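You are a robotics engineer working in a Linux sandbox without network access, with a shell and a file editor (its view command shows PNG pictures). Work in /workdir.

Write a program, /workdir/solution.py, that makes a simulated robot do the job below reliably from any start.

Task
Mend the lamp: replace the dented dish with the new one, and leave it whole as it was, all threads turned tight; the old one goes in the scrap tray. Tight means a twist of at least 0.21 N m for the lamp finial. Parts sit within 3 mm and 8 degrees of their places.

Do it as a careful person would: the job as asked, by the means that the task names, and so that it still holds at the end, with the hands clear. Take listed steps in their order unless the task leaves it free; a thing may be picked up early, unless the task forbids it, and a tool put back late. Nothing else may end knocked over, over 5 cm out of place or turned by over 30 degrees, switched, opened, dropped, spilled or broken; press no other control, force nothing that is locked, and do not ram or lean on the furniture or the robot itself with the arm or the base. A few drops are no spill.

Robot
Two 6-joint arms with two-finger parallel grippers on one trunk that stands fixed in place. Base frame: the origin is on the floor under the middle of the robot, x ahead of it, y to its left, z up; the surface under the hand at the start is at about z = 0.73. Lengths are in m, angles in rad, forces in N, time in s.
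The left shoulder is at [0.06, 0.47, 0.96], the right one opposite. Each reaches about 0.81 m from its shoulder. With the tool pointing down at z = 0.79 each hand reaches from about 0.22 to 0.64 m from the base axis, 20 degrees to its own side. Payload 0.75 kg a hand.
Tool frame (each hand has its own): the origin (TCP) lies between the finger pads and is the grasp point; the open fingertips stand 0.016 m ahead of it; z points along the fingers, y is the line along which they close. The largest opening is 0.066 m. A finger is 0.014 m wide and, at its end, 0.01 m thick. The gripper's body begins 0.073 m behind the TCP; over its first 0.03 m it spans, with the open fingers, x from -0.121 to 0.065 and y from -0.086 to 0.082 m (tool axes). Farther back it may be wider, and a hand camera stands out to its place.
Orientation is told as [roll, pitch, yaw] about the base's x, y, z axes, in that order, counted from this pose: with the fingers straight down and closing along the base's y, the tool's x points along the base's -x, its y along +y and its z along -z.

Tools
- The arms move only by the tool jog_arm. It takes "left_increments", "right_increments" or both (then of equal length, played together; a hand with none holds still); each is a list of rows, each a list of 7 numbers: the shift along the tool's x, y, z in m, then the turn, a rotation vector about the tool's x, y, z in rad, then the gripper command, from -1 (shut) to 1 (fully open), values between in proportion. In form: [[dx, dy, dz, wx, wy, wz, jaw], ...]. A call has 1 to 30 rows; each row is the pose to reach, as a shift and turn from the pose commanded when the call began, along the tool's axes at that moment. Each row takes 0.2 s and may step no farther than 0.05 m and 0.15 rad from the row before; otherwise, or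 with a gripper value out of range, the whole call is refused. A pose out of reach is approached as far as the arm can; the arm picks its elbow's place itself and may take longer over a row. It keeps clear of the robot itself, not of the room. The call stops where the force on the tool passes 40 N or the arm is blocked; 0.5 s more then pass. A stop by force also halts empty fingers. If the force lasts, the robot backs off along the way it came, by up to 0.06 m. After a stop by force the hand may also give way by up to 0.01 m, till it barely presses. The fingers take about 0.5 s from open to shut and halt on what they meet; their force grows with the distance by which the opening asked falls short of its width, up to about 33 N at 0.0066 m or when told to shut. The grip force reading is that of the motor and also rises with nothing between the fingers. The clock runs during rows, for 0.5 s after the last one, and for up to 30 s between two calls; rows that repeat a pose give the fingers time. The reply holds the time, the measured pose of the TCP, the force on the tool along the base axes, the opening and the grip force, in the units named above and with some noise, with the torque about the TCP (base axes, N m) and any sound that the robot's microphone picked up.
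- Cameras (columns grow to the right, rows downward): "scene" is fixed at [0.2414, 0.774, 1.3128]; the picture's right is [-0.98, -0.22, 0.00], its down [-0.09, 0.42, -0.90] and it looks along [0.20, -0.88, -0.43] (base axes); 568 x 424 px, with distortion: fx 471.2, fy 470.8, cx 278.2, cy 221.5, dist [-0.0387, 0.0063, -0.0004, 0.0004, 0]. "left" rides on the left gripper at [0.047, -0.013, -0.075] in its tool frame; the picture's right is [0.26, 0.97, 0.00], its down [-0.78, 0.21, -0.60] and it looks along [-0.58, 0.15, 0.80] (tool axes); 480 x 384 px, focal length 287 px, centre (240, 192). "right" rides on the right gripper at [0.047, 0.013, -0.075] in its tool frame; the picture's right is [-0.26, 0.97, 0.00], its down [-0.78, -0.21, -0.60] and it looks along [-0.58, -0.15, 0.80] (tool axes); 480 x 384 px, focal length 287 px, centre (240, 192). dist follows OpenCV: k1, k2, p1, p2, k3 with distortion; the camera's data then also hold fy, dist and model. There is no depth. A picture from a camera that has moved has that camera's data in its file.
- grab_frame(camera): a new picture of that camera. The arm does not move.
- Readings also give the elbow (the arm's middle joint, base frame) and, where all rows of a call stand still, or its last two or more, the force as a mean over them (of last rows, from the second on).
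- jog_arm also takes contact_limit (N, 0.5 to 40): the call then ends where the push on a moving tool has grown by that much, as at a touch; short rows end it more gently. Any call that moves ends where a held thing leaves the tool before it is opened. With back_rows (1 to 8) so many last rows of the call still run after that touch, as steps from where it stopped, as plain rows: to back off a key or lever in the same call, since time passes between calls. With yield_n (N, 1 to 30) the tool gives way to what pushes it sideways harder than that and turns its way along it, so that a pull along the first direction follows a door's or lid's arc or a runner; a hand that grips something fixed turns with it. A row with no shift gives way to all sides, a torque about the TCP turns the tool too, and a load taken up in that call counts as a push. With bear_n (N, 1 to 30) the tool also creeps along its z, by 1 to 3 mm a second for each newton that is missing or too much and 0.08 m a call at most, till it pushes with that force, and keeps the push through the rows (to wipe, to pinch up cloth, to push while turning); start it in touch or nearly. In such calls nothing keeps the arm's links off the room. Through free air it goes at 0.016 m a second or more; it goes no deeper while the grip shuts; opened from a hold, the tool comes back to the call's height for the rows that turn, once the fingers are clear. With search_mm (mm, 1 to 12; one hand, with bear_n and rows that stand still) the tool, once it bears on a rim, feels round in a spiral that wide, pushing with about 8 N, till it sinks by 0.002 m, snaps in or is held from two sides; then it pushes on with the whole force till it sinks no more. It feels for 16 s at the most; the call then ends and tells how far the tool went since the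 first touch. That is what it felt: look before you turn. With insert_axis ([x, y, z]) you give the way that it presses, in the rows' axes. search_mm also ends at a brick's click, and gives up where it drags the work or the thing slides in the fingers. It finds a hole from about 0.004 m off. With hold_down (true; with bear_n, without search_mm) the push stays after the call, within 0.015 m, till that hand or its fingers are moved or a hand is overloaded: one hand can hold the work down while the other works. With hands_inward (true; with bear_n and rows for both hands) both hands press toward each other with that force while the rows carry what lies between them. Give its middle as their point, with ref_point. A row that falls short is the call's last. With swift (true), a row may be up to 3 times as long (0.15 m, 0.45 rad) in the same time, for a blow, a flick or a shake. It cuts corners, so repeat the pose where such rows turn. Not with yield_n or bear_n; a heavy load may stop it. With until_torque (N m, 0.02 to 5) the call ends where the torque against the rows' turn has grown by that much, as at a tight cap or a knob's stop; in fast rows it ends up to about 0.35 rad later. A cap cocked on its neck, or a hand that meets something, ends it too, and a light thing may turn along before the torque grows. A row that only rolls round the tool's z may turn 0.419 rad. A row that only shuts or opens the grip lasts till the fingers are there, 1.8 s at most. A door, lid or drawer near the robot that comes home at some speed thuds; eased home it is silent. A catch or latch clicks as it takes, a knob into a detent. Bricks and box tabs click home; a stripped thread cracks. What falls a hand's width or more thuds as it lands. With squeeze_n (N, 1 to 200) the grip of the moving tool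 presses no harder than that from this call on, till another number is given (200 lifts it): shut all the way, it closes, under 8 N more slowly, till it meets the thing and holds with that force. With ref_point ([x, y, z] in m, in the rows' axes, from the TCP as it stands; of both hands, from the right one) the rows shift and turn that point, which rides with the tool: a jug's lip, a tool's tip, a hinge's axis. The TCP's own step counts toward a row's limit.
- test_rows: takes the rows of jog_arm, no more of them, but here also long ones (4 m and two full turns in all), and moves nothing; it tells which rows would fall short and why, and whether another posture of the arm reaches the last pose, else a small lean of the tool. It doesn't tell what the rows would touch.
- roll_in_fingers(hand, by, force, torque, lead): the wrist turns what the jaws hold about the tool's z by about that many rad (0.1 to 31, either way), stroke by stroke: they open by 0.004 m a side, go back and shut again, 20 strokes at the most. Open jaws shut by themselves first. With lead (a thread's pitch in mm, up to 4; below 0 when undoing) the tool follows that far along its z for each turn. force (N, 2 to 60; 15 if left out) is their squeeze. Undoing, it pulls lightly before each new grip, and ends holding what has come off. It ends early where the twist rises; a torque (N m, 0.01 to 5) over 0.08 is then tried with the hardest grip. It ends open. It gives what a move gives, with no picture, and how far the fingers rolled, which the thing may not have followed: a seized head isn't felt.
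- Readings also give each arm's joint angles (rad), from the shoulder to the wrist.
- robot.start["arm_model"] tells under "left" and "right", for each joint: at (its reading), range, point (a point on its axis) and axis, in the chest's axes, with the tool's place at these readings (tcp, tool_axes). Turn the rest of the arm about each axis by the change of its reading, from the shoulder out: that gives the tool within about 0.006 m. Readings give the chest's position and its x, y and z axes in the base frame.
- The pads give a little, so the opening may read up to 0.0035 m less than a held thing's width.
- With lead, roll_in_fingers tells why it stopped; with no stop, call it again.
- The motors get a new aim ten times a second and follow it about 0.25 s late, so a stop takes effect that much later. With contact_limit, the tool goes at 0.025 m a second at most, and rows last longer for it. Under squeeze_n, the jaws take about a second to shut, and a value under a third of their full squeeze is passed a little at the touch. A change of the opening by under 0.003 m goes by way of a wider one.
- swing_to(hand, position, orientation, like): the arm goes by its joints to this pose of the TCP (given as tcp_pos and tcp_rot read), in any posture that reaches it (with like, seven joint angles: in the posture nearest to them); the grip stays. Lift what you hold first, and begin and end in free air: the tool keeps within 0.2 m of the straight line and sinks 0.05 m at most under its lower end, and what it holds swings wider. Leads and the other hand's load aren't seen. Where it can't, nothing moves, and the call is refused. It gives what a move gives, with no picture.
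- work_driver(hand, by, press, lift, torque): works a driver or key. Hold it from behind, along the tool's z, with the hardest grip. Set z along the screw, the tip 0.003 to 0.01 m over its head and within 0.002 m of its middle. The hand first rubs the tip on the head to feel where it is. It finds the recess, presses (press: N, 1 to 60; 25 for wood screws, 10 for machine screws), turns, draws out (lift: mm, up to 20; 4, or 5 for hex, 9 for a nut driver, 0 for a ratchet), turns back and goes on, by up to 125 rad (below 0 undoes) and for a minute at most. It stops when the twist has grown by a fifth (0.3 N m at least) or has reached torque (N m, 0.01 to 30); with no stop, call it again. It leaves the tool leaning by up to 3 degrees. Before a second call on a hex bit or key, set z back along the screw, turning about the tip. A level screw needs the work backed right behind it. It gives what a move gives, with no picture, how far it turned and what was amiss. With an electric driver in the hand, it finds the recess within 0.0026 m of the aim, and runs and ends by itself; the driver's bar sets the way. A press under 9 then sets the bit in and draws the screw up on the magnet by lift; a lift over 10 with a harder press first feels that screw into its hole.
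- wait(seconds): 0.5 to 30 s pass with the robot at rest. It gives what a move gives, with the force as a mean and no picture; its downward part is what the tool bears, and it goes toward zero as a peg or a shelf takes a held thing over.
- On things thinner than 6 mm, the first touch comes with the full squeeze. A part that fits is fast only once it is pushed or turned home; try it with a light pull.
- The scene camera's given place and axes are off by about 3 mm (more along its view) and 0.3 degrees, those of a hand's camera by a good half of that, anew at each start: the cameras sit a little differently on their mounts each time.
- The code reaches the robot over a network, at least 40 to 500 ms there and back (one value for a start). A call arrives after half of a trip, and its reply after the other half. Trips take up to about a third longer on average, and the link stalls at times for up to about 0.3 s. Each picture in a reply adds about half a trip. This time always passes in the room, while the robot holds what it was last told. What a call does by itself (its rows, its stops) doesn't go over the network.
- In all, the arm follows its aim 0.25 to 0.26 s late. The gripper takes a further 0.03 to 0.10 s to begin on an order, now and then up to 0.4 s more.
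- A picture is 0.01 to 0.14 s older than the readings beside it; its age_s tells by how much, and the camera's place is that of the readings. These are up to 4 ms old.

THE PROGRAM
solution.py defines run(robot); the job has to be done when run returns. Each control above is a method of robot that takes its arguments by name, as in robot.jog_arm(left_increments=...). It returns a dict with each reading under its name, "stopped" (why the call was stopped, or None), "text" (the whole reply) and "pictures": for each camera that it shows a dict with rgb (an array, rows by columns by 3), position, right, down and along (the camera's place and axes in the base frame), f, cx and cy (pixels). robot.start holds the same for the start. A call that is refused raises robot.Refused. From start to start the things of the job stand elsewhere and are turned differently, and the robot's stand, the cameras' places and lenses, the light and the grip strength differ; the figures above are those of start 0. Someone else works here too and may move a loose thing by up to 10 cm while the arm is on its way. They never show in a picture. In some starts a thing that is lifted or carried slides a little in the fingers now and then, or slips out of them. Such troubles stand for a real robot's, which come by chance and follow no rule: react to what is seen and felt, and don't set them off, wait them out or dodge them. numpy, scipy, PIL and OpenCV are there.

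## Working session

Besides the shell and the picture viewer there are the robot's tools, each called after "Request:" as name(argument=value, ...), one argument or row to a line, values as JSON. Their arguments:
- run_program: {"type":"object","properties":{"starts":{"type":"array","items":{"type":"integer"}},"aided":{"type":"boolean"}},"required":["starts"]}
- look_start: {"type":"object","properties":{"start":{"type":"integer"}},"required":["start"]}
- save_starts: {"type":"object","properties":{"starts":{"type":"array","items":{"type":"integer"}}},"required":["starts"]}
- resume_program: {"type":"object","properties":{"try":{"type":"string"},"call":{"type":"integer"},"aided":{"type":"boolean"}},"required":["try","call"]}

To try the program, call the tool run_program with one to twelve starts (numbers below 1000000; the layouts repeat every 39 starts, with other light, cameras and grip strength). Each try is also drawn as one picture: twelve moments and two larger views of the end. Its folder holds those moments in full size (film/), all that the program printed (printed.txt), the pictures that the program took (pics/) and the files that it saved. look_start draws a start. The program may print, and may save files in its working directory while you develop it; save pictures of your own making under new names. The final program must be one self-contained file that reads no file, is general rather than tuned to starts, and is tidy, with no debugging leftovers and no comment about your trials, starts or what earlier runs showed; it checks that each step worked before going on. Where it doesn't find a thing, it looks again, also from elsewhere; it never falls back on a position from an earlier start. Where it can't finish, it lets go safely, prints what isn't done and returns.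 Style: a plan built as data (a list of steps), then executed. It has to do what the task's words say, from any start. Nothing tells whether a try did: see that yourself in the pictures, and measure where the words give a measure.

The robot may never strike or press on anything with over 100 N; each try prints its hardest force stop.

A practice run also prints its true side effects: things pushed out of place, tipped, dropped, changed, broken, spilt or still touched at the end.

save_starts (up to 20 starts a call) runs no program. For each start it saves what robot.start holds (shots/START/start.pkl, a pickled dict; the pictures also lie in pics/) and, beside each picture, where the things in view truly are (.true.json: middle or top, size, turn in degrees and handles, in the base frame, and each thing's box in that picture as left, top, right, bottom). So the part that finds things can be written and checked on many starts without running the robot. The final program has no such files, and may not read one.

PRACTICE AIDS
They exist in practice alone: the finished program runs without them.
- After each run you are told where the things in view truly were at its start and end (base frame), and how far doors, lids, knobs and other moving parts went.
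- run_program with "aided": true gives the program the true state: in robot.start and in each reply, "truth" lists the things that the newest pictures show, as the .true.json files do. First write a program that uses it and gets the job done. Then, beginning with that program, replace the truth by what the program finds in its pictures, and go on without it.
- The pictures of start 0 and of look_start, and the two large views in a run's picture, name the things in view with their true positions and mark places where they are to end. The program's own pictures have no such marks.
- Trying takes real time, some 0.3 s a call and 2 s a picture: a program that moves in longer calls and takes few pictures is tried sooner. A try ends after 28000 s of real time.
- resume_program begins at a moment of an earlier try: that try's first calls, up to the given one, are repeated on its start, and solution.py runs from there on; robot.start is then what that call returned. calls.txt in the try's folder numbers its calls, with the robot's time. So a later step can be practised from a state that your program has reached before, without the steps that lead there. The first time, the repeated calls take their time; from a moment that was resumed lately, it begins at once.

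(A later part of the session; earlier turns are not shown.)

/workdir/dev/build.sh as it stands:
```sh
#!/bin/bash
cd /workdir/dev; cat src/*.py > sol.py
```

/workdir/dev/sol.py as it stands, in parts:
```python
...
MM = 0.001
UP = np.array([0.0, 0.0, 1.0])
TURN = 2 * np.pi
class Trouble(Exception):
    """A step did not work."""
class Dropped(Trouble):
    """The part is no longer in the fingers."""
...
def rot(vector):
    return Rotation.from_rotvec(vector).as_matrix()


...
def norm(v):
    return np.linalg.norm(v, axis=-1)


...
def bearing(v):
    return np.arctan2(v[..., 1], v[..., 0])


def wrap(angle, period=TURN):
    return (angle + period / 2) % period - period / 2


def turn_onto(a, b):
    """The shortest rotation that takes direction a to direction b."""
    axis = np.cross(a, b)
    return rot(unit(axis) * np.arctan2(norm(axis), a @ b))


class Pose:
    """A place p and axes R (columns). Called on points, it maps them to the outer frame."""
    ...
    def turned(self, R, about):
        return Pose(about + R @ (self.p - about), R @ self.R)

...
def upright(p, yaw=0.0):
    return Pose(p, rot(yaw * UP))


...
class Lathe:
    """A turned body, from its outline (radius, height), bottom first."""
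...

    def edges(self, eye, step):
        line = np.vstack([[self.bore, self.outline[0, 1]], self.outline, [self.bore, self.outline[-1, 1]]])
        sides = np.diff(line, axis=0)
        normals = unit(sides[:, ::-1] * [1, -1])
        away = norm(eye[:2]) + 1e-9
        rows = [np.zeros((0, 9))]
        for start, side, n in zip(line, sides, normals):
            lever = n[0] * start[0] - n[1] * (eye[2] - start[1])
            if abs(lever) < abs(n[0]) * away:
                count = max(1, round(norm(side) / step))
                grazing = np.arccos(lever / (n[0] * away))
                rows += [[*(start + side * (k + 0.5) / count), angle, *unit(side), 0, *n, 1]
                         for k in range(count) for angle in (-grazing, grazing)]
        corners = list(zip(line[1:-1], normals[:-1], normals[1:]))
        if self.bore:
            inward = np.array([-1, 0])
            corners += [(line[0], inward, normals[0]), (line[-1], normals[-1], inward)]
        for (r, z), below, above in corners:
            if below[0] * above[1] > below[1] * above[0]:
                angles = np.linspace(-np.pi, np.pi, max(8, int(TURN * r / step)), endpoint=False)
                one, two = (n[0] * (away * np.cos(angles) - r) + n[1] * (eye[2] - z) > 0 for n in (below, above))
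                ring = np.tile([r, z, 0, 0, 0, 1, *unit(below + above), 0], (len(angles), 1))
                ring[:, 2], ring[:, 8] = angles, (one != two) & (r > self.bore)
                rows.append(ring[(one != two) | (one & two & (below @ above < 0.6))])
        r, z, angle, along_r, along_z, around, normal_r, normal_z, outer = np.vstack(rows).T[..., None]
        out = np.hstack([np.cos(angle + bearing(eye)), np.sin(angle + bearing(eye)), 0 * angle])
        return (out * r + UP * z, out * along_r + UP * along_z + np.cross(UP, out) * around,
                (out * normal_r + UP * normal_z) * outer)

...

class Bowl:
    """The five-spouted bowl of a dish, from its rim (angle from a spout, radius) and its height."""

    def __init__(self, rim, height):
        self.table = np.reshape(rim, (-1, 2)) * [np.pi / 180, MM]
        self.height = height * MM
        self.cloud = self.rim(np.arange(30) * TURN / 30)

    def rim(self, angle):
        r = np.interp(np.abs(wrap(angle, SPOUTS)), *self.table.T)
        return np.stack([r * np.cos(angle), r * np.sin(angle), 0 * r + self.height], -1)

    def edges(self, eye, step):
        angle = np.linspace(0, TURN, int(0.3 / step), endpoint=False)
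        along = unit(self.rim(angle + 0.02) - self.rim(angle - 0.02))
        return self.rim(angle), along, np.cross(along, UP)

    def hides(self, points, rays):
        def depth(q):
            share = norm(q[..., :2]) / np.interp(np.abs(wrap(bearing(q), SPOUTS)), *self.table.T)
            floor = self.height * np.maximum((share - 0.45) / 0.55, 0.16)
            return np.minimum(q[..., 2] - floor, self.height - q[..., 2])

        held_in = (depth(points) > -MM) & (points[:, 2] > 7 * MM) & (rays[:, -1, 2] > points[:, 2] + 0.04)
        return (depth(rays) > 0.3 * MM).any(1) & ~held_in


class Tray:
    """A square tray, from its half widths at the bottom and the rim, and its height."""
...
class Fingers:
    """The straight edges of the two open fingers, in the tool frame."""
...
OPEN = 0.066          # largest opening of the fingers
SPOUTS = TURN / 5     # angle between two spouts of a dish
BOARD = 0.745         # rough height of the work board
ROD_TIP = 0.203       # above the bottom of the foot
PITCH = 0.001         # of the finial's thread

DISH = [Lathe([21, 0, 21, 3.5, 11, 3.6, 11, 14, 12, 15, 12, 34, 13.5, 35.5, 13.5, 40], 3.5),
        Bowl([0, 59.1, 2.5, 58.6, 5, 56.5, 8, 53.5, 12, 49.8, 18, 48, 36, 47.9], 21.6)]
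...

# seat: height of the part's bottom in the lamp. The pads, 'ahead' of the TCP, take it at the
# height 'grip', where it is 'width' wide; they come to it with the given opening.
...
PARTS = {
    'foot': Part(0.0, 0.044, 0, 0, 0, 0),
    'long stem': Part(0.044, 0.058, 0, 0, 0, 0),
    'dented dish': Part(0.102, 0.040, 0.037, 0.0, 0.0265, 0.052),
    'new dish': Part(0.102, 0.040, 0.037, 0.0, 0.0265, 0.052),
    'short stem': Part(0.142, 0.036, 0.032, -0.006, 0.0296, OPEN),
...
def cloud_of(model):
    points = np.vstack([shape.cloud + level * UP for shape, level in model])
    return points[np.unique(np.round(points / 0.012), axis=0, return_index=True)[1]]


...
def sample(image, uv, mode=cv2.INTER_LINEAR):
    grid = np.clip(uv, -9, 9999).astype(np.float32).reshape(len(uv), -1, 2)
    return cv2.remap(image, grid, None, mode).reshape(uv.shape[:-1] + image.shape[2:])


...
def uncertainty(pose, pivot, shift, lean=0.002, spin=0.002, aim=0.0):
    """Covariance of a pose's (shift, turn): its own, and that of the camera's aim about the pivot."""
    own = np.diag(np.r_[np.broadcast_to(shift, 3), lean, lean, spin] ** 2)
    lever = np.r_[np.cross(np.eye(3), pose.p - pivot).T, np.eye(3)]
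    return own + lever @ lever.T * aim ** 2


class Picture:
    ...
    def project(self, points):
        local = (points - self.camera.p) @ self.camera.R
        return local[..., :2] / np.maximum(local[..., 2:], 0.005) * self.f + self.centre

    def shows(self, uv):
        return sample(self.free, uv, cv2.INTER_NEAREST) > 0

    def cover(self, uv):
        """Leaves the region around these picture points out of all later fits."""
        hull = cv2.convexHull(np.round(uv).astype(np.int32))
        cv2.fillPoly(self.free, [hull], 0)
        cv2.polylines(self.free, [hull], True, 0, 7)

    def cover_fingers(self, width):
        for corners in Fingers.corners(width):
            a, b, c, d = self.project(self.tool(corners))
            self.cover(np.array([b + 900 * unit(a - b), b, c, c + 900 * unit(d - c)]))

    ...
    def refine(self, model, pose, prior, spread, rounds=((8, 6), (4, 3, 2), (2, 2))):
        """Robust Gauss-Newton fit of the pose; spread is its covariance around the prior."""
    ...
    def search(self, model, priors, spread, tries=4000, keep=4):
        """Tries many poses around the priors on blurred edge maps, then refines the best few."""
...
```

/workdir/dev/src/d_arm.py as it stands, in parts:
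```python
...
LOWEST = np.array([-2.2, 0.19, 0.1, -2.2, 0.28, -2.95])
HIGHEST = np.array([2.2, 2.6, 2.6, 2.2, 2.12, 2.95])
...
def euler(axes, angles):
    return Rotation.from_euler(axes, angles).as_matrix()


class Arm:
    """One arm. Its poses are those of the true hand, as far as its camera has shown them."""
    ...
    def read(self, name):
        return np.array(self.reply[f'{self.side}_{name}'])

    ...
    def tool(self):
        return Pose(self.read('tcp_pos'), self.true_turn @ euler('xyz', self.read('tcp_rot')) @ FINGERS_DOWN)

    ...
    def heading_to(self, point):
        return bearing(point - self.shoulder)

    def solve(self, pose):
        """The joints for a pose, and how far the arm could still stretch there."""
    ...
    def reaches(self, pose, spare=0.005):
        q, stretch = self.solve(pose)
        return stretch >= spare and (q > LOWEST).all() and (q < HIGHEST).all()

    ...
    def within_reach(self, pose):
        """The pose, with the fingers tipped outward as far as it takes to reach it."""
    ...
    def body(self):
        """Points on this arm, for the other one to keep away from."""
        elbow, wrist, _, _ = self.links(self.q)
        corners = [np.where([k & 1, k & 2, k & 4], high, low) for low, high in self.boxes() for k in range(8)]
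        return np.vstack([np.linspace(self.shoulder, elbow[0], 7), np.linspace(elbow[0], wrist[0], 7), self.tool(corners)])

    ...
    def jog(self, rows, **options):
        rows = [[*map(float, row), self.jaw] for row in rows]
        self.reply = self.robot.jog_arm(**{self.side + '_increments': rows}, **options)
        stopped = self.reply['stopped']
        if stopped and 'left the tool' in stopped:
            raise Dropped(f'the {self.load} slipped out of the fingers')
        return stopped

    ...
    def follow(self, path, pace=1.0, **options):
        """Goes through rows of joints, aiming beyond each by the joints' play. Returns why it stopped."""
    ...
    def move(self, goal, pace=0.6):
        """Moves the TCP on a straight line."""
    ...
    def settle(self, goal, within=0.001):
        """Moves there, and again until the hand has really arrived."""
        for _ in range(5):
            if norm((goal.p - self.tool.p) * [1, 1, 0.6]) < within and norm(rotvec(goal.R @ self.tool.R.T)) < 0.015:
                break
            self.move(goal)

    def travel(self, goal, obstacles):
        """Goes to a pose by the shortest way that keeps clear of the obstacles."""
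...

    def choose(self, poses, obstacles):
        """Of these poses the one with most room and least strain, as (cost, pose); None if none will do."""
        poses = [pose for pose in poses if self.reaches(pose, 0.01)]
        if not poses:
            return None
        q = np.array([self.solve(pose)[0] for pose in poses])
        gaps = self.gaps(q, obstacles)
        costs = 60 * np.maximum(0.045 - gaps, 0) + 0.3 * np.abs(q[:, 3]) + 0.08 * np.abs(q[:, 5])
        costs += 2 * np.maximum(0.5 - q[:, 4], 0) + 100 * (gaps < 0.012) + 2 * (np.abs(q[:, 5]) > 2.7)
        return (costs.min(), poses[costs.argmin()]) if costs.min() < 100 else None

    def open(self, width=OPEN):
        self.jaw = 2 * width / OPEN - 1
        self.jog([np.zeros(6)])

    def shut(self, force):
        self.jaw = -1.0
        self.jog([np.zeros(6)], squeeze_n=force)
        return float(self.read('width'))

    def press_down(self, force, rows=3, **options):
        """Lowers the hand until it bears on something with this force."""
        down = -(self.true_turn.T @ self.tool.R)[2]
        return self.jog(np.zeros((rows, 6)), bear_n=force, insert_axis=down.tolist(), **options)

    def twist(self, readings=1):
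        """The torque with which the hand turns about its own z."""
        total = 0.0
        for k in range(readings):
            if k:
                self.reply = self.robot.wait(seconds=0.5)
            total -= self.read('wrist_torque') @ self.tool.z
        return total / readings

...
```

```bash
cd /workdir; for r in 011 012; do echo == $r; tail -42 runs/${r}_start0/solution.py | cut -c1-230; head -50 runs/${r}_start0/printed.txt | cut -c1-170; done
```

```text
== 011
import sys; sys.path.insert(0,'/workdir/dev')
from kin import *
import time
def run(robot):
    a=Arm(robot,'right'); t0=time.time(); a.jaw=-1
    N=['lamp finial','lamp foot']
    p0=a.p.copy()
    a.go(a.cp+[0,0,0.025],step=0.01);a.show('up');T=snap(robot,'right','fin_up',N)
    a.r=robot.jog_arm(right_increments=[[0,0,0,0,0,0,-1]]*5,bear_n=3,search_mm=5);a.show('search');print(extra(a.r))
    a.cp=a.p.copy();a.cR=a.R.copy();snap(robot,'right','fin_on',N)
    for i in range(9):
        if i: a.grip(0.04);a.roll(-2.8-a.q[6]);a.grip(0,squeeze_n=20)
        a.roll(2.8-a.q[6],0.0009,rate=0.3,until_torque=0.15);a.show('turn');print(extra(a.r),a.q[6]);snap(robot,'right','fin',N)
        if a.r['stopped']: break
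    a.grip(0.04);a.roll(-1.0-a.q[6]);a.grip(0,squeeze_n=200)
    a.r=robot.jog_arm(right_increments=[[0,0,0,0,0,0,-1]]*8,bear_n=12,hold_down=True);a.show('bear');print(extra(a.r))
    for i in range(14):
        a.r=robot.jog_arm(right_increments=[[0,0,0,0,0,0.06,-1]]*3,bear_n=12);a.show('tight');print(extra(a.r),a.q[6]);snap(robot,'right','tight',N)
    print(time.time()-t0)
up r t 288.1 p [0.3952, -0.1249, 0.9878] err [-1.1 -1.3 -5.9] [-0.7  0.6  0. ] F [-0.9, -1.9, -5.2] T [0.19, -0.15, -0.01] w 0.0283 12.8 stop None
      lamp foot [0.392, -0.124, 0.847] yaw -27.0 tilt 0 
      lamp finial [0.392, -0.125, 0.995] yaw 15.0 tilt 3 
search r t 309.0 p [0.3976, -0.1227, 0.9641] err [  1.3   0.9 -29.6] [-1.3  0.5  0.6] F [-5.4, -5.0, 3.0] T [0.1, -0.12, 0.01] w 0.0283 12.4 stop None
['the right tool went since the first touch: [0.0014, 0.0009, -0.0024]']
      lamp foot [0.393, -0.124, 0.847] yaw -28.0 tilt 0 
      lamp finial [0.393, -0.124, 0.973] yaw 15.0 tilt 0 
turn r t 314.2 p [0.397, -0.1222, 0.962] err [-0.6  0.5 -1.2] [0.  0.3 0.8] F [1.2, 2.1, 7.4] T [-0.24, 0.09, 0.08] w 0.0283 16.7 stop None
[] 2.784
      lamp foot [0.393, -0.124, 0.847] yaw -28.0 tilt 0 
      lamp finial [0.393, -0.124, 0.972] yaw 54.0 tilt 0 
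turn r t 326.4 p [0.3969, -0.1221, 0.9585] err [-0.7  0.7 -3.8] [-0.1  0.5  0.8] F [-1.5, 0.1, -0.4] T [-0.17, 0.1, 0.02] w 0.028 20.0 stop None
[] 2.786
      lamp foot [0.393, -0.124, 0.847] yaw -28.0 tilt 0 
      lamp finial [0.393, -0.124, 0.971] yaw 94.0 tilt 0 
turn r t 338.1 p [0.3972, -0.122, 0.9571] err [-0.4  0.8 -4.3] [-0.1  0.5  0.8] F [-0.8, 0.0, -0.2] T [-0.08, 0.1, 0.0] w 0.0282 17.7 stop None
[] 2.789
      lamp foot [0.393, -0.124, 0.847] yaw -28.0 tilt 0 
      lamp finial [0.393, -0.124, 0.97] yaw 132.0 tilt 0 
turn r t 350.2 p [0.3972, -0.1218, 0.9558] err [-0.4  1.1 -4.7] [0.  0.6 0.9] F [-0.6, 0.8, 2.8] T [-0.06, 0.02, 0.04] w 0.0282 19.7 stop None
[] 2.784
      lamp foot [0.393, -0.124, 0.847] yaw -28.0 tilt 0 
      lamp finial [0.393, -0.124, 0.969] yaw 170.0 tilt 0 
turn r t 362.7 p [0.3969, -0.1207, 0.9559] err [-0.7  2.2 -3.7] [0.2 0.5 0.8] F [0.7, 1.4, -0.3] T [0.0, -0.01, 0.04] w 0.0283 18.1 stop None
[] 2.789
      lamp foot [0.393, -0.122, 0.847] yaw -29.0 tilt 0 
      lamp finial [0.393, -0.123, 0.968] yaw -152.0 tilt 0 
turn r t 376.1 p [0.3969, -0.1199, 0.9557] err [-0.7  3.1 -3. ] [0.3 0.2 0.9] F [0.5, 2.9, 2.7] T [0.05, 0.1, 0.02] w 0.0286 19.6 stop None
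[] 2.787
      lamp foot [0.393, -0.122, 0.847] yaw -30.0 tilt 0 
      lamp finial [0.393, -0.122, 0.968] yaw -110.0 tilt 0 
turn r t 388.6 p [0.3946, -0.1188, 0.9555] err [0. 0. 0.] [0. 0. 0.] F [-3.0, -1.5, -0.3] T [0.12, -0.03, -0.07] w 0.0282 19.5 stop stopped in row 15 (right hand): the to
['stopped in row 15 (right hand): the torque grew by the amount asked; the commanded pose is now the measured one'] 1.183
      lamp foot [0.393, -0.12, 0.847] yaw -36.0 tilt 0 
      lamp finial [0.393, -0.12, 0.967] yaw 32.0 tilt 0 
bear r t 396.2 p [0.3961, -0.1193, 0.9557] err [ 1.5 -0.5  0.2] [ 0.6 -0.8  0.4] F [2.3, 2.6, 15.3] T [-0.12, 0.2, -0.05] w 0.0283 32.8 stop None
[]
tight r t 397.6 p [0.3961, -0.1192, 0.9557] err [ 1.5 -0.4  0.2] [ 0.6 -0.8 -1.8] F [-0.7, -0.1, 13.7] T [0.0, 0.0, 0.1] w 0.0283 32.9 stop None
[] -0.963
      lamp foot [0.393, -0.12, 0.847] yaw -36.0 tilt 0 
      lamp finial [0.393, -0.12, 0.967] yaw 30.0 tilt 0 
tight r t 399.7 p [0.3962, -0.1191, 0.9557] err [ 1.6 -0.3  0.2] [ 0.6 -1.1 -5.2] F [-0.7, -1.7, 15.0] T [-0.09, 0.0, 0.06] w 0.0283 33.1 stop None
[] -0.904
      lamp foot [0.393, -0.12, 0.847] yaw -36.0 tilt 0 
      lamp finial [0.393, -0.12, 0.967] yaw 26.0 tilt 0 
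tight r t 401.7 p [0.3964, -0.119, 0.9555] err [ 1.8 -0.2  0. ] [ 0.8 -1.2 -8.6] F [-1.7, -1.6, 13.6] T [0.06, -0.17, 0.13] w 0.0283 33.2 stop None
[] -0.845
      lamp foot [0.393, -0.119, 0.847] yaw -37.0 tilt 0 
      lamp finial [0.393, -0.119, 0.967] yaw 23.0 tilt 0 
tight r t 403.8 p [0.3964, -0.1189, 0.9555] err [ 1.8 -0.1  0. ] [  0.9  -1.5 -11.9] F [1.5, 1.0, 15.8] T [-0.07, 0.07, 0.18] w 0.0283 33.3 stop None
== 012
import sys; sys.path.insert(0,'/workdir/dev')
from kin import *
import time
def run(robot):
    a=Arm(robot,'right'); t0=time.time(); a.jaw=-1
    N=['lamp finial','lamp foot']
    a.grip(0.04);a.swing([0.3962,-0.119,0.963],a.R);fine(a,[0.3962,-0.119,0.961]);a.grip(0,squeeze_n=200);a.show()
    p=a.cp.copy()
    a.go(p+[0,0,0.05],step=0.005,hold=4);a.show('lifted');snap(robot,'right','lift',N)
    a.go(p+[0,0,0.02],step=0.005,hold=4);a.show('lower');snap(robot,'right','lift',N)
    a.go(p,step=0.005,hold=4);a.show('down')
    a.r=robot.jog_arm(right_increments=[[0,0,0,0,0,0,-1]]*8,bear_n=15);a.show('bear');print(extra(a.r))
    for i in range(12):
        a.r=robot.jog_arm(right_increments=[[0,0,0,0,0,0.08,-1]]*4,bear_n=15);print(a.r['right_wrist_torque'],a.r['right_wrist_force'],a.r['right_width'],extra(a.r),a.q[6])
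        if i%3==2: snap(robot,'right','tight',N)
    print(time.time()-t0)
 r t 435.9 p [0.395, -0.1195, 0.9612] err [ -2.2  -1.3 -10.7] [-1.1  1.   0.2] F [-7.2, -7.3, 0.3] T [-0.09, -0.34, 0.0] w 0.0279 33.3 stop None
lifted r t 439.6 p [0.3954, -0.1207, 1.0016] err [ -1.8  -2.5 -20.3] [-2.1  1.8  0.1] F [-5.7, -5.7, -13.9] T [-0.02, 0.03, -0.01] w 0.0279 33.2 stop None
      lamp foot [0.393, -0.121, 0.887] yaw -36.0 tilt 0 
      lamp finial [0.393, -0.121, 1.007] yaw -13.0 tilt 0 
lower r t 442.9 p [0.3959, -0.1203, 0.9754] err [ -1.3  -2.1 -16.5] [-1.8  1.6  0.3] F [2.4, 1.7, -8.2] T [-0.16, 0.16, 0.03] w 0.0279 33.2 stop None
      lamp foot [0.394, -0.12, 0.861] yaw -37.0 tilt 0 
      lamp finial [0.393, -0.12, 0.981] yaw -13.0 tilt 0 
down r t 445.9 p [0.3973, -0.12, 0.9611] err [  0.1  -1.8 -10.8] [-1.3  1.   0.2] F [6.1, 6.5, 3.1] T [-0.2, 0.18, 0.03] w 0.0279 32.3 stop None
bear r t 448.4 p [0.3973, -0.12, 0.9611] err [  0.1  -1.8 -10.8] [-1.3  0.9  0.2] F [6.7, 6.7, 6.1] T [-0.25, 0.16, 0.03] w 0.0279 33.5 stop None
[]
[-0.26, -0.02, 0.34] [4.3, 3.0, 5.0] 0.028 [] 0.185
[-0.25, 0.14, 0.28] [6.3, 5.3, 7.4] 0.028 [] 0.269
[-0.27, 0.13, 0.22] [7.1, 6.6, 7.3] 0.028 [] 0.349
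      lamp foot [0.395, -0.119, 0.847] yaw -37.0 tilt 0 
      lamp finial [0.395, -0.119, 0.967] yaw -14.0 tilt 0 
[-0.16, 0.15, 0.28] [3.0, 2.4, 7.1] 0.0281 [] 0.422
[-0.1, 0.07, 0.32] [5.0, 3.8, 7.7] 0.028 [] 0.501
[-0.14, 0.12, 0.31] [2.7, 2.2, 6.0] 0.0281 [] 0.583
      lamp foot [0.395, -0.119, 0.847] yaw -38.0 tilt 0 
      lamp finial [0.395, -0.119, 0.967] yaw -15.0 tilt 0 
[-0.21, 0.21, 0.31] [3.7, 2.8, 8.7] 0.0281 [] 0.661
[-0.19, 0.19, 0.28] [3.0, 2.8, 8.3] 0.028 [] 0.745
[-0.18, 0.23, 0.29] [3.4, 1.9, 9.4] 0.028 [] 0.826
      lamp foot [0.395, -0.119, 0.847] yaw -38.0 tilt 0 
      lamp finial [0.395, -0.119, 0.967] yaw -16.0 tilt 0 
[-0.02, 0.07, 0.32] [4.0, 2.4, 4.6] 0.0281 [] 0.899
[-0.29, 0.25, 0.33] [3.3, 2.7, 9.9] 0.0278 [] 0.977
[-0.21, 0.23, 0.38] [4.4, 2.4, 9.3] 0.0282 [] 1.056
      lamp foot [0.395, -0.119, 0.847] yaw -40.0 tilt 0 
      lamp finial [0.395, -0.119, 0.967] yaw -19.0 tilt 0 
76.50482034683228
```

```bash
cd /workdir; python - <<'E'
p='dev/src/b_shapes.py';s=open(p).read()
a=s.index('class Bowl:');b=s.index('    def edges(self, eye, step):',a)
s=s[:a]+'''class Bowl:
    """The five-spouted bowl of a dish, from its rim (angle from a spout, radius), its height,
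    and its dents (angle, depth, half width)."""

    def __init__(self, rim, height, dents=()):
        self.table = np.reshape(rim, (-1, 2)) * [np.pi / 180, MM]
        self.dents = np.reshape(dents, (-1, 3)) * [np.pi / 180, MM, np.pi / 180]
        self.height = height * MM
        self.cloud = self.rim(np.arange(30) * TURN / 30)

    def rim(self, angle):
        middle, depth, width = self.dents.T
        dent = np.exp(-0.5 * (wrap(angle[:, None] - middle) / width) ** 2) @ depth
        r = np.interp(np.abs(wrap(angle, SPOUTS)), *self.table.T) - dent
        return np.stack([r * np.cos(angle), r * np.sin(angle), self.height - dent / 2], -1)

'''+s[b:]
a=s.index('DISH = [');b=s.index('# seat: height')
s=s[:a]+'''HUB = Lathe([21.3, 0, 21, 3.5, 11.3, 3.6, 11.2, 14, 12.1, 15, 12.3, 34, 13.1, 35.5, 13.7, 40], 3.5)
RIM = [0, 59, 2.5, 58.5, 5, 56.4, 8, 53.4, 12, 49.7, 18, 47.9, 36, 47.8]
SHAPES = {
    'foot': [Lathe([58, 0, 59, 3.6, 56, 7.4, 50.3, 13.8, 43.7, 20, 35, 26, 22, 31, 15, 34, 12, 37, 15.5, 40, 14, 44]),
             Lathe([3, 44, 3, ROD_TIP / MM])],
    'long stem': [Lathe([14, 0, 15.5, 1.6, 15.6, 4.8, 13.5, 6.5, 9.5, 8, 13.2, 11.8, 14.5, 16, 14.5, 20.6, 13, 24.6,
                         9.5, 29, 13, 33.4, 14.5, 37.4, 14.5, 42, 13.2, 46.2, 9.5, 50, 13.5, 51.5, 15.6, 53.2,
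                         15.5, 56.4, 14, 58], 3.5)],
    'dented dish': [HUB, Bowl(RIM, 21.3, [179, 5.8, 10, 252, 5, 8, 324, 8.4, 13])],
    'new dish': [HUB, Bowl(RIM, 21.6)],
    'short stem': [Lathe([14.4, 0, 15.7, 1.4, 15.7, 5.2, 13.5, 6.5, 9.5, 8, 12.5, 10, 13.6, 13, 12.3, 16, 9.4, 18,
                          12.3, 20, 13.6, 23, 12.5, 26, 9.5, 28, 13.5, 29.5, 15.7, 30.8, 15.7, 34.6, 14.4, 36], 3.5)],
    'collar': [Lathe([14.4, 0, 17.7, 2.3, 20.1, 4.8, 21.5, 8.5, 21.6, 18], 3.5)],
    'finial': [Lathe([14.7, 0, 14.6, 14.2, 7.6, 16.3, 11.3, 19.3, 13, 23, 12.8, 26.9, 10.6, 30.9, 5.5, 34, 8, 35.8,
                      4, 38.1, 4.5, 41.1, 3.1, 47, 0.4, 52])],
    'tray': [Tray(73, 75, 24)],
}

'''+s[b:]
open(p,'w').write(s)

p='dev/src/d_arm.py';s=open(p).read()
a=s.index('    def choose(self');b=s.index('    def open(self')
s=s[:a]+'''    def strain(self, poses, obstacles):
        """For each pose, how cramped and contorted the arm is there; infinite where it will not do."""
        solved = [self.solve(pose) for pose in poses]
        q, stretch = (np.array(column) for column in zip(*solved))
        possible = (stretch > 0.008) & (q > LOWEST).all(1) & (q < HIGHEST).all(1)
        gaps = np.zeros(len(q))
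        if possible.any():
            gaps[possible] = self.gaps(q[possible], obstacles)
        costs = 60 * np.maximum(0.045 - gaps, 0) + 15 * np.maximum(0.03 - stretch, 0) + 2 * np.maximum(0.55 - q[:, 4], 0)
        costs += 0.3 * np.abs(q[:, 3]) + 0.1 * np.abs(q[:, 5]) + 2 * (np.abs(q[:, 5]) > 2.7)
        return np.where(gaps > 0.012, costs, np.inf)

    def roll(self, by, step=0.38, **options):
        """Turns the hand about its own z. Returns why it stopped."""
        count = int(abs(by) / step) + 1
        self.ways[5] = np.sign(by)
        return self.jog([[0, 0, 0, 0, 0, by * (k + 1) / count] for k in range(count)], **options)

'''+s[b:]
a=s.index('    def press_down(self');b=s.index('    def twist(self')
s=s[:a]+'''    def pressing(self, force):
        """The options for a move in which the hand bears straight down with this force."""
        return dict(bear_n=force, insert_axis=(-self.tool.R[2]).tolist())

    def press_down(self, force, depth, **options):
        """Lowers the hand by about this depth, or until it bears on something."""
        self.jog(np.zeros((int(depth / 0.004) + 1, 6)), **self.pressing(force), **options)

'''+s[b:]
open(p,'w').write(s)
E
cat > dev/src/e_job.py <<'E'
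# ---------------------------------------------------------------- what is where

CELL = 0.005
GRID = np.stack(np.meshgrid(np.arange(0.1, 0.85, CELL), np.arange(-0.7, 0.6, CELL), [0.0], indexing='ij'), -1)[:, :, 0]
# Hand poses for an overview (x, y to the arm's own side, z, outward lean), and for waiting.
OVERVIEWS = [(0.25, 0.17, 1.17, -0.12), (0.35, 0.17, 1.17, 0.12), (0.3, 0.34, 1.15, 0.0), (0.43, 0.14, 1.1, 0.2)]
REST = (0.27, 0.42, 1.12, 0.0)
# Radius and height of the patch that a standing thing makes on the red board.
PATCH = {'lamp': (0.057, 0.005), 'tray': (0.08, 0.02), 'new dish': (0.052, 0.022), 'dented dish': (0.052, 0.022),
         'short stem': (0.018, 0.02), 'collar': (0.021, 0.015), 'finial': (0.017, 0.02)}
SURE = 0.45           # share of its outline that a fit has to find
THREAD = 6.0 * TURN   # of the finial, from tight to free


def hand_pose(p, heading, lean):
    """Fingers down, leaning toward the heading, and closing across it."""
    return Pose(p, euler('ZY', [heading, np.pi - lean]))


def disc(radius):
    size = 2 * round(radius / CELL) + 1
    return cv2.getStructuringElement(cv2.MORPH_ELLIPSE, (size, size)).astype(np.float32)


def merit(fit):
    return (fit.score - 0.25) * fit.count


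class Bench:
    """The two arms, and what their cameras have shown."""

    def __init__(self, robot):
        self.left, self.right = self.arms = Arm(robot, 'left'), Arm(robot, 'right')
        self.stack = ['foot', 'long stem', 'dented dish', 'short stem', 'collar', 'finial']
        self.at = {}                                  # the lamp, the tray and the loose parts
        self.bare = np.zeros(GRID.shape[:2], bool)    # where the board was seen
        self.undone = 0.0                             # how far the finial is unscrewed

    def other(self, arm):
        return self.right if arm is self.left else self.left

    def model(self, name):
        if name != 'lamp':
            return [(shape, 0.0) for shape in SHAPES[name]]
        return [(shape, self.level(part)) for part in self.stack for shape in SHAPES[part]]

    def level(self, part):
        return PARTS[part].seat + (part == 'finial') * np.clip(self.undone, 0, THREAD) / TURN * PITCH

    def seat(self, part):
        return self.at['lamp'] + self.level(part) * UP

    def home(self, part):
        """The thing that a part belongs to just now, and the part's own pose."""
        return ('lamp', self.seat(part)) if part in self.stack else (part, self.at[part])

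    def obstacles(self, arm, ignore=None):
        clouds = [np.pad(self.other(arm).body(), ((0, 0), (0, 1)), constant_values=0.045)]
        solids = [pose(cloud_of(self.model(name))) for name, pose in self.at.items() if name != ignore]
        if self.bare.any():
            far_edge = GRID[self.bare][:, 0].max()
            solids.append(np.array([[far_edge + 0.01 + 0.5 * z, y, BOARD + z]
                                    for y in np.arange(-0.6, 0.5, 0.05) for z in np.arange(0, 0.3, 0.04)]))
        return np.vstack(clouds + [np.pad(points, ((0, 0), (0, 1))) for points in solids])

    def fit(self, picture, name, guess, shift, aim, any_yaw=False):
        """Fits a standing thing near the guess."""
        model = self.model(name)
        kinds = [type(shape) for shape, _ in model]
        period = SPOUTS if Bowl in kinds else TURN / 4 if Tray in kinds else 0.0
        yaws = np.arange(6) * period / 6 if any_yaw and period else [0.0]
        spread = uncertainty(guess, picture.tool.p, shift, spin=0.08 if period else 0.002, aim=aim)
        priors = [upright(guess.p, guess.yaw + yaw) for yaw in yaws]
        fits = [picture.search(model, priors, spread, 4000 if len(priors) == 1 else 1500)]
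        if fits[0].score > 0.3 and any(shape in SHAPES['dented dish'][1:] for shape, _ in model):
            for k in range(1, 5):
                pose = fits[0].pose @ upright([0, 0, 0], k * SPOUTS)
                fits.append(picture.refine(model, pose, upright(guess.p, pose.yaw), spread, ((4, 3, 2), (2, 2))))
        return max(fits, key=merit)

    def accept(self, arm, picture, name, fit):
        """Takes a fit as true. The thing stands upright, so what lean it seems to have is the hand's."""
        level = turn_onto(fit.pose.z, UP)
        arm.true_turn = level @ arm.true_turn
        picture.tool, picture.camera = (pose.turned(level, picture.tool.p) for pose in (picture.tool, picture.camera))
        self.at[name] = fit.pose.turned(level, picture.tool.p)

    def look(self, arm, name, picture=None, near=False):
        """Looks for a thing at its known place, and notes exactly where it is."""
        picture = picture or arm.picture()
        tries = [(0.003, 0.012, False)] * near + [(0.012, 0.035, False), (0.02, 0.035, True)]
        for shift, aim, any_yaw in tries:
            fit = self.fit(picture, name, self.at[name], [shift, shift, min(shift, 0.006)], aim, any_yaw)
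            if fit.score > SURE and fit.count >= 40:
                self.accept(arm, picture, name, fit)
                return True
        return False

    def top_view(self, picture, height):
        """The picture laid on a level plane: where it shows red, and where it shows anything."""
        uv = picture.project(GRID + height * UP)
        return sample(picture.red, uv), picture.shows(uv).astype(np.float32)

    def spot(self, arm, picture, name):
        """Searches a whole picture for a thing that stands on the board."""
        radius, height = PATCH[name]
        red, seen = self.top_view(picture, BOARD + height)

        def share(image, inner, outer):
            total = [cv2.filter2D(x, -1, disc(outer)) - (inner > 0) * cv2.filter2D(x, -1, disc(inner))
                     for x in (image * seen, seen)]
            return total[0] / (total[1] + 0.1 * disc(outer).sum())

        likely = share(1 - red, 0, 0.85 * radius) * share(red, 1.15 * radius, 1.15 * radius + 0.02)
        fits = []
        for _ in range(3):
            place = GRID.reshape(-1, 3)[likely.argmax()]
            if likely.max() < 0.2:
                break
            likely[norm(GRID - place) < radius] = 0
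            fit = self.fit(picture, name, upright(place + BOARD * UP), [0.008, 0.008, 0.006], 0.035, any_yaw=True)
            if fit.score > (0.5 if name == 'lamp' else 0.63) and fit.count >= 50:
                fits.append(fit)
        if fits:
            self.accept(arm, picture, name, max(fits, key=merit))
        return bool(fits)

    def go_to(self, arm, view):
        x, y, z, lean = view
        goal = arm.within_reach(hand_pose([x, np.sign(arm.shoulder[1]) * y, z], 0.0, lean))
        if norm(goal.p - arm.tool.p) > 0.02:
            arm.travel(goal, self.obstacles(arm))

    def find(self, arm, name):
        """Searches for a thing that is not where it was, from one viewpoint after another."""
        if self.spot(arm, arm.picture(), name):
            return
        for seeker in (arm, self.other(arm)):
            for view in OVERVIEWS:
                self.go_to(seeker, view)
                if self.spot(seeker, seeker.picture(), name):
                    self.go_to(self.other(arm), REST)
                    return
            self.go_to(seeker, REST)
        raise Trouble(f'the {name} is nowhere to be seen')

    def calibrate(self, arm, picture):
        """Finds the camera's true place on the hand from the fingers in its picture."""
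        fit = picture.search([(Fingers(), 0.0)], [picture.tool], np.eye(6) * 0.002 ** 2)
        if fit.score > SURE:
            arm.mount = fit.pose.inv @ picture.camera
            picture.camera = picture.tool @ arm.mount

    def survey(self):
        """Finds the lamp, the new dish, the tray and the free parts of the board."""
        wanted = ('lamp', 'tray', 'new dish')
        for arm in self.arms:
            arm.move(arm.tool + max(1.1 - arm.tool.p[2], 0.005) * UP)
        for arm in sorted(self.arms, key=lambda arm: abs(arm.tool.p[1])):
            if abs(arm.tool.p[1]) < 0.17:
                self.go_to(arm, OVERVIEWS[0])
        for number, view in enumerate(OVERVIEWS):
            for arm in self.arms:
                self.go_to(arm, view)
                picture = arm.picture(fingers_covered=False)
                self.calibrate(arm, picture)
                picture.cover_fingers(OPEN)
                if [name for name in wanted if self.spot(arm, picture, name)]:
                    red, seen = self.top_view(picture, BOARD)
                    self.bare |= cv2.morphologyEx(np.uint8(red * seen > 0.6), cv2.MORPH_OPEN, np.uint8(disc(0.01))) > 0
            if number and all(name in self.at for name in wanted):
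                return
        raise Trouble('not found: ' + ', '.join(name for name in wanted if name not in self.at))


E
cat > dev/src/f_handle.py <<'E'
# ---------------------------------------------------------------- taking and placing a part

HEADINGS = np.arange(30) * TURN / 30
LEANS = np.arange(0, 0.85, 0.1)
LIGHT, CARRY, FIRM = 10, 20, 60     # squeeze, N


def grip_pose(part, base, heading, lean):
    """The hand's pose when it holds a part that stands at base."""
    pose = hand_pose(base.p + (PARTS[part].grip + 0.005 * np.sin(lean)) * UP, heading, lean)
    return pose + -PARTS[part].ahead * pose.z


def cheapest(choices, costs, what):
    if not np.isfinite(np.min(costs)):
        raise Trouble(f'there is no way to {what}')
    return choices[int(np.argmin(costs))]


class Handler(Bench):
    def headroom(self, part, thing):
        """How far a part has to rise to be clear of its place."""
        return ROD_TIP + 0.008 - self.level(part) if thing == 'lamp' else 0.03

    def grip_costs(self, arm, part, thing, base, lean, headings=HEADINGS):
        obstacles = self.obstacles(arm, thing)
        return sum(arm.strain([grip_pose(part, base + rise * UP, heading, lean) for heading in headings], obstacles)
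                   for rise in (0, self.headroom(part, thing)))

    def best_lean(self, arm, part, *ends):
        """A part keeps its lean in the fingers, so that has to suit both ends (thing, base) of its way."""
        costs = [2 * lean + sum(self.grip_costs(arm, part, *end, lean).min() for end in ends) for lean in LEANS]
        return cheapest(LEANS, costs, f'hold the {part} with the {arm.side} hand')

    def stand_off(self, arm, part, thing, grip):
        """The pose behind a grip from which the hand looks, and to which it draws back."""
        back = 0.045 + PARTS[part].height - PARTS[part].grip - PARTS[part].ahead
        if thing == 'lamp':
            back += max(ROD_TIP - self.level(part) - PARTS[part].height, 0)
        return arm.within_reach(grip + -back * grip.z)

    def visit(self, arm, thing, viewpoint):
        """Goes to look at a thing, until it is where the viewpoint was chosen for."""
        for _ in range(5):
            before = self.at[thing].p
            arm.travel(viewpoint(), self.obstacles(arm))
            if not self.look(arm, thing):
                self.find(arm, thing)
            elif norm(self.at[thing].p - before) < 0.012:
                return
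        raise Trouble(f'the {thing} could not be made out')

    def centre(self, arm, part, heading, lean):
        """With the open fingers round a part, looks once more and sets them exactly."""
        if not self.look(arm, self.home(part)[0], near=True):
            raise Trouble(f'the {part} is not between the fingers')
        arm.settle(grip_pose(part, self.home(part)[1], heading, lean))

    def reach_for(self, arm, part, choose):
        """Brings the open fingers round a part; choose() gives the heading and lean for its present place."""
        thing, way = self.home(part)[0], []

        def viewpoint():
            way[:] = choose()
            return self.stand_off(arm, part, thing, grip_pose(part, self.home(part)[1], *way))

        self.visit(arm, thing, viewpoint)
        if PARTS[part].opening < OPEN:
            arm.open(PARTS[part].opening)
        arm.move(grip_pose(part, self.home(part)[1], *way))
        self.centre(arm, part, *way)

    def grasp(self, arm, part, squeeze):
        width = arm.shut(squeeze)
        if abs(width - PARTS[part].width) > 0.004:
            raise Trouble(f'the fingers shut on {width:.3f} m, not on the {part}')

    def lift(self, arm, part):
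        """Raises the gripped part clear of its place, and makes sure that it came along."""
        thing, base = self.home(part)
        arm.load, arm.load_pose = part, arm.tool.inv @ base
        arm.load_pose.p[1] = 0.0
        self.stack.pop() if thing == 'lamp' else self.at.pop(part)
        arm.move(arm.tool + (self.headroom(part, thing) + 0.012) * UP, pace=0.3)
        self.check_hold(arm)

    def take(self, arm, part, lean, headings=lambda: HEADINGS):
        def choose():
            costs = self.grip_costs(arm, part, *self.home(part), lean(), headings())
            return cheapest(headings(), costs, f'take the {part}'), lean()

        self.reach_for(arm, part, choose)
        self.grasp(arm, part, CARRY)
        self.lift(arm, part)

    def check_hold(self, arm):
        """Finds how the part sits in the fingers. Returns the picture, with the part covered."""
        part = arm.load
        if arm.read('width') < 0.01:
            raise Dropped(f'the {part} slipped out of the fingers')
        picture = arm.picture(fingers_covered='dish' in part)
        axes = np.kron(np.eye(2), arm.tool.R)
        for wide in (1, 3):
            spread = np.diag([0.002 * wide, 0.0007, 0.002 * wide, 0.015, 0.06 * wide, 0.02 * wide]) ** 2
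            fit = picture.search(self.model(part), [arm.tool @ arm.load_pose], axes @ spread @ axes.T)
            if fit.score > SURE:
                break
        else:
            raise Trouble(f'the {part} cannot be made out in the fingers')
        arm.load_pose = arm.tool.inv @ fit.pose
        picture.cover_fingers(arm.read('width'))
        picture.cover(picture.project(fit.pose(cloud_of(self.model(part)))))
        return picture

    def holding(self, arm, place, yaw):
        """The hand's pose that has the held part upright at this place."""
        return upright(place, yaw) @ arm.load_pose.inv

    def let_go(self, arm, thing):
        """Opens the fingers and draws them back from the part."""
        part, arm.load = arm.load, None
        arm.open(PARTS[part].opening)
        arm.move(self.stand_off(arm, part, thing, arm.tool))
        if PARTS[part].opening < OPEN:
            arm.open()

    def set_down(self, arm, place, yaw):
        """Stands the held part on what is below it, at about this place."""
        part = arm.load
        arm.settle(self.holding(arm, place + 0.014 * UP, yaw), 0.003)
        arm.press_down(3, 0.03)
        self.at[part] = upright(arm.tool(arm.load_pose.p), yaw)
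        self.let_go(arm, part)
        if not self.look(arm, part, near=True):
            raise Trouble(f'the {part} does not stand where it was put')

    def free_places(self):
        """Places on the board with room for a small part, the best first."""
        room = cv2.distanceTransform(np.uint8(self.bare), cv2.DIST_L2, 5) * CELL
        costs = 30 * np.maximum(0.08 - room, 0) + np.where(room < 0.04, np.inf, 0)
        for name, pose in self.at.items():
            away = norm((GRID - pose.p)[..., :2]) - PATCH[name][0]
            costs += 25 * np.maximum((0.13 if PATCH[name][0] > 0.03 else 0.09) - away, 0) + np.where(away < 0.06, np.inf, 0)
        costs += 3 * norm((GRID - self.at['lamp'].p)[..., :2])
        for _ in range(25):
            cost, place = costs.min(), GRID.reshape(-1, 3)[costs.argmin()]
            if np.isfinite(cost):
                costs[norm(GRID - place) < 0.04] = np.inf
                yield cost, place + self.at['lamp'].p[2] * UP

    def park(self, arm):
        """Stands the held part on a free place of the board."""
        for _ in range(4):
            obstacles, choices, costs = self.obstacles(arm), [], [np.inf]
            for cost, place in self.free_places():
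                if cost < min(costs):
                    choices += [(place, yaw) for yaw in HEADINGS[::2]]
                    costs += list(cost + sum(arm.strain([self.holding(arm, place + rise * UP, yaw) for yaw in HEADINGS[::2]],
                                                        obstacles) for rise in (0, 0.06)))
            place, yaw = cheapest([None] + choices, costs, f'put the {arm.load} down')
            arm.travel(self.holding(arm, place + 0.06 * UP, yaw), obstacles)
            red, seen = self.top_view(self.check_hold(arm), place[2])
            around = norm((GRID - place)[..., :2]) < 0.04
            if ((red < 0.3) * seen)[around].sum() < 0.15 * around.sum():
                return self.set_down(arm, place, yaw)
            self.bare[around] = False
        raise Trouble(f'there is no room for the {arm.load}')

    def onto_rod(self, arm, yaws):
        """Brings the held part over the rod's tip, with one of these yaws, and gets the rod into its bore."""
        part = arm.load

        def over(gap, yaw):
            return self.holding(arm, self.at['lamp'].p + (ROD_TIP + gap) * UP, yaw)

        def depth():
            return self.at['lamp'].p[2] + ROD_TIP - arm.tool(arm.load_pose.p)[2]

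        costs = arm.strain([over(0.006, yaw) for yaw in yaws], self.obstacles(arm, 'lamp'))
        yaw = cheapest(yaws, costs, f'bring the {part} over the rod')
        arm.travel(arm.within_reach(over(0.04, yaw)), self.obstacles(arm))
        for attempt in range(3):
            for gap in (0.04, 0.006):
                arm.move(over(gap, yaw))
                picture = self.check_hold(arm)
                if 'dish' not in part and not self.look(arm, 'lamp', picture, near=gap < 0.01):
                    raise Trouble('the lamp is not under the hand')
            arm.settle(over(0.004, yaw))
            if part != 'finial':
                arm.press_down(3, 0.008)
            if depth() < 0.005:
                arm.press_down(3, 0.008, search_mm=5)
            if depth() > 0.005 or part == 'finial':
                return yaw
        raise Trouble(f'the {part} does not go onto the rod')

    def is_seated(self, arm, part):
        """Whether a new picture shows this part on top of the lamp, in its place."""
        picture = arm.picture()
        if not self.look(arm, 'lamp', picture, near=True):
            return False
        seat = self.seat(part)
        fit = self.fit(picture, part, seat, [0.002, 0.002, 0.003], 0.0)
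        return fit.score > SURE and norm(fit.pose.p - seat.p) < 0.003


E
cat > dev/src/g_steps.py <<'E'
# ---------------------------------------------------------------- the steps of the job

SNUG, TIGHT = 0.12, 0.29    # twist as read, N m; TIGHT is the 0.21 asked plus the wrist's friction and a margin


class Job(Handler):
    def __init__(self, robot):
        super().__init__(robot)
        self.spouts = 0.0       # which way the dented dish pointed

    def call(self, arm=None):
        """Makes room for an arm, by default for the one nearer to the lamp."""
        arm = arm or min(self.arms, key=lambda arm: norm(self.at['lamp'].p - arm.shoulder))
        self.go_to(self.other(arm), REST)
        return arm

    def finial_grip(self, arm):
        """The least lean with which the hand can turn the finial, and the headings at a stroke's two ends."""
        base, out = self.at['lamp'] + (ROD_TIP + 0.006) * UP, arm.heading_to(self.at['lamp'].p)
        for lean, swing in [(0.0, 2.75)] + [(lean, 0.8) for lean in np.arange(0.12, 0.8, 0.04)]:
            if all(arm.reaches(grip_pose('finial', base, out + side * swing, lean), 0.01) for side in (-1, 0, 1)):
                return lean, out - swing, out + swing
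        raise Trouble('the finial is out of reach')

    def swing(self, arm, by, lean, **options):
        """Turns the hand about the lamp's axis, anticlockwise from above. Returns why it stopped."""
        if not lean:
            return arm.roll(-by, **options)
        start, axis = arm.tool, self.at['lamp'].p
        angles = np.linspace(0, by, int(abs(by) / 0.08) + 2)[1:]
        return arm.follow([arm.solve(start.turned(rot(angle * UP), axis))[0] for angle in angles], **options)

    def heading(self, arm, middle):
        return middle + wrap(bearing(arm.tool.R[:, 1]) - TURN / 4 - middle)

    def round_finial(self, arm):
        """Brings the open fingers round the finial. Returns the lean and the ends of a stroke."""
        way = []

        def choose():
            way[:] = self.finial_grip(arm)
            return np.mean(way[1:]), way[0]

        self.reach_for(arm, 'finial', choose)
        return way

    def regrip(self, arm, heading, way, squeeze):
        """Swings the open fingers to this heading and grips the finial there."""
        lean, middle = way[0], np.mean(way[1:])
        self.swing(arm, heading - self.heading(arm, middle), lean)
        self.centre(arm, 'finial', heading, lean)
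        self.grasp(arm, 'finial', squeeze)

    def unscrew(self):
        """Unscrews the finial, stroke by stroke, and lifts it off."""
        if 'finial' not in self.stack:
            return
        arm = self.call()
        lean, first, last = way = self.round_finial(arm)
        if not self.undone:
            self.regrip(arm, first, way, FIRM)
            arm.press_down(8, 0.01)
            self.swing(arm, 1.2, lean, **arm.pressing(8))
            self.undone = 1.2
            arm.open()
        strokes = max(1, int(np.ceil((THREAD + 1.5 - self.undone) / (last - first))))
        by = np.clip((THREAD + 1.5 - self.undone) / strokes, 0.8 * (last - first), last - first)
        for stroke in range(strokes):
            if stroke:
                arm.open()
            self.regrip(arm, first, way, CARRY)
            self.swing(arm, by, lean)
            self.undone += by
        self.lift(arm, 'finial')

    def set_aside(self, part):
        """Takes the top part off the lamp and stands it on the board."""
        arm = self.call()
        if part in self.stack:
            lean = self.best_lean(arm, part, self.home(part))
            self.take(arm, part, lambda: lean)
        if arm.load:
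            self.park(arm)

    def scrap(self, part):
        """Takes the top part off the lamp and lays it in the tray."""
        arm = self.call(self.left)
        if not arm.load:
            lean = self.best_lean(arm, part, self.home(part), ('tray', self.at['tray']))

            def viewpoint():
                costs = self.grip_costs(arm, part, 'tray', self.at['tray'], lean)
                grip = grip_pose(part, self.at['tray'], cheapest(HEADINGS, costs, 'reach the tray'), lean)
                return arm.within_reach(grip + -0.1 * grip.z)

            self.visit(arm, 'tray', viewpoint)
            self.take(arm, part, lambda: lean)
            self.spouts = self.at['lamp'].yaw
        place, obstacles = self.at['tray'].p + 0.004 * UP, self.obstacles(arm, 'tray')
        costs = sum(arm.strain([self.holding(arm, place + rise * UP, yaw) for yaw in HEADINGS], obstacles)
                    for rise in (0, 0.05))
        yaw = cheapest(HEADINGS, costs, 'reach the tray')
        arm.travel(self.holding(arm, place + 0.05 * UP, yaw), self.obstacles(arm))
        self.check_hold(arm)
        self.set_down(arm, place, yaw)

    def fetch_dish(self, arm, part):
        """Takes the dish so that its spouts can point as the old ones did. The dish will hide the lamp,
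        so the hand first looks at the rod from where it will hold the dish."""
        def plan():
            costs = np.array([2 * lean + self.grip_costs(arm, part, 'lamp', self.seat(part), lean, self.spouts + HEADINGS)
                              + np.tile(self.grip_costs(arm, part, *self.home(part), lean, self.at[part].yaw + HEADINGS)
                                        .reshape(5, -1).min(0), 5) for lean in LEANS])
            return cheapest([(self.spouts + turn, lean) for lean in LEANS for turn in HEADINGS], costs.ravel(),
                            f'bring the {part} to the lamp')

        way = []

        def viewpoint():
            way[:] = plan()
            return arm.within_reach(grip_pose(part, self.at['lamp'] + (ROD_TIP + 0.04) * UP, *way))

        self.visit(arm, 'lamp', viewpoint)
        arm.move(grip_pose(part, self.at['lamp'] + (ROD_TIP + 0.004) * UP, *way))
        self.look(arm, 'lamp', near=True)
        lamp_turn = arm.true_turn
        self.take(arm, part, lambda: way[1], lambda: way[0] - self.spouts + self.at[part].yaw + SPOUTS * np.arange(5))
        arm.true_turn = lamp_turn

    def fit_on(self, part):
        """Takes a part from the board and slides it down the rod."""
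        dish = 'dish' in part
        arm = self.call(self.right if dish else None)
        if not arm.load and dish:
            self.fetch_dish(arm, part)
        elif not arm.load:
            lean = self.best_lean(arm, part, self.home(part), ('lamp', self.seat(part)))
            self.take(arm, part, lambda: lean)
        yaw = self.onto_rod(arm, self.spouts + SPOUTS * np.arange(5) if dish else HEADINGS)
        above = self.seat(part).p[2] + 0.006 - arm.tool(arm.load_pose.p)[2]
        arm.move(arm.tool + min(above, 0) * UP, pace=0.3)
        arm.press_down(3, 0.016)
        self.stack.append(part)
        if dish:
            self.at['lamp'] = upright(self.at['lamp'].p, yaw)
        self.let_go(arm, 'lamp')
        if not self.is_seated(arm, part):
            raise Trouble(f'the {part} does not sit in its place')

    def screw_on(self):
        """Sets the finial on the rod and turns it down until it is snug."""
        arm = self.call()
        lean, first, last = way = self.finial_grip(arm)
        if 'finial' in self.stack:
            lean, first, last = way = self.round_finial(arm)
            self.regrip(arm, last, way, CARRY)
        else:
            if not arm.load:
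                self.take(arm, 'finial', lambda: lean)
            turn = (arm.tool @ arm.load_pose).yaw - self.heading(arm, 0)
            self.onto_rod(arm, np.array([last + turn]))
            self.stack.append('finial')
            arm.load, self.undone = None, THREAD
        while self.undone > -2 * TURN:
            before = self.heading(arm, np.mean(way[1:]))
            stopped = self.swing(arm, first - before, lean, until_torque=SNUG, **arm.pressing(3))
            self.undone += self.heading(arm, np.mean(way[1:])) - before
            snug = self.undone < 1.5 * TURN and (stopped or arm.twist() > SNUG)
            arm.open()
            if snug:
                self.undone = 0.0
                arm.move(self.stand_off(arm, 'finial', 'lamp', arm.tool))
                return
            self.regrip(arm, last, way, CARRY)
        raise Trouble('the finial turns without coming to its seat')

    def tighten(self):
        """Turns the finial on in small steps until the twist is enough, pressing so that the foot stays."""
        arm = self.call()
        lean, first, last = way = self.round_finial(arm)
        for _ in range(4):
            self.regrip(arm, np.mean(way[1:]) + 0.7, way, FIRM)
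            arm.press_down(10, 0.01)
            for _ in range(14):
                self.swing(arm, -0.1, lean, **arm.pressing(10))
                if arm.twist() > TIGHT - 0.04 and arm.twist(4) > TIGHT:
                    arm.open()
                    arm.move(self.stand_off(arm, 'finial', 'lamp', arm.tool))
                    return
            arm.open()
        raise Trouble('the finial does not get tight')

    def withdraw(self):
        for arm in self.arms:
            self.go_to(arm, REST)


PLAN = [
    (Job.survey,),
    (Job.unscrew,),
    (Job.set_aside, 'finial'),
    (Job.set_aside, 'collar'),
    (Job.set_aside, 'short stem'),
    (Job.scrap, 'dented dish'),
    (Job.fit_on, 'new dish'),
    (Job.fit_on, 'short stem'),
    (Job.fit_on, 'collar'),
    (Job.screw_on,),
    (Job.tighten,),
    (Job.withdraw,),
]
E
bash dev/build.sh; python -c "
import sys; sys.path.insert(0,'dev')
import sol"; cat dev/reach.py | head -20
```

```text
import pickle,json,numpy as np
def truth(s):
    T={}
    for c in ('left','right','scene'):
        for t in json.load(open(f'shots/{s}/pics/000_{c}.true.json'))['things']:
            if 'centre' in t: T[t['name']]=t
    return T
if __name__=='__main__':
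  for s in range(39):
    T=truth(s); d=pickle.load(open(f'shots/{s}/start.pkl','rb'))
    L=np.array([.06,.47]);R=np.array([.06,-.47])
    f=lambda n,S: np.linalg.norm(np.array(T[n]['centre'][:2])-S) if n in T else np.nan
    b=np.array(T['red work board']['centre'][:2]) if 'red work board' in T else np.array([np.nan]*2)
    print(s,'lamp R %.3f L %.3f | dish R %.3f | tray R %.3f L %.3f'%(f('lamp foot',R),f('lamp foot',L),f('dish',R),f('scrap tray',R),f('scrap tray',L)),'lamp-board',(np.array(T['lamp foot']['centre'][:2])-b).round(3),'dish-board',(np.array(T['dish']['centre'][:2])-b).round(3), d['left_tcp_pos'],d['right_tcp_pos'], T.get('leaflet',''))
```

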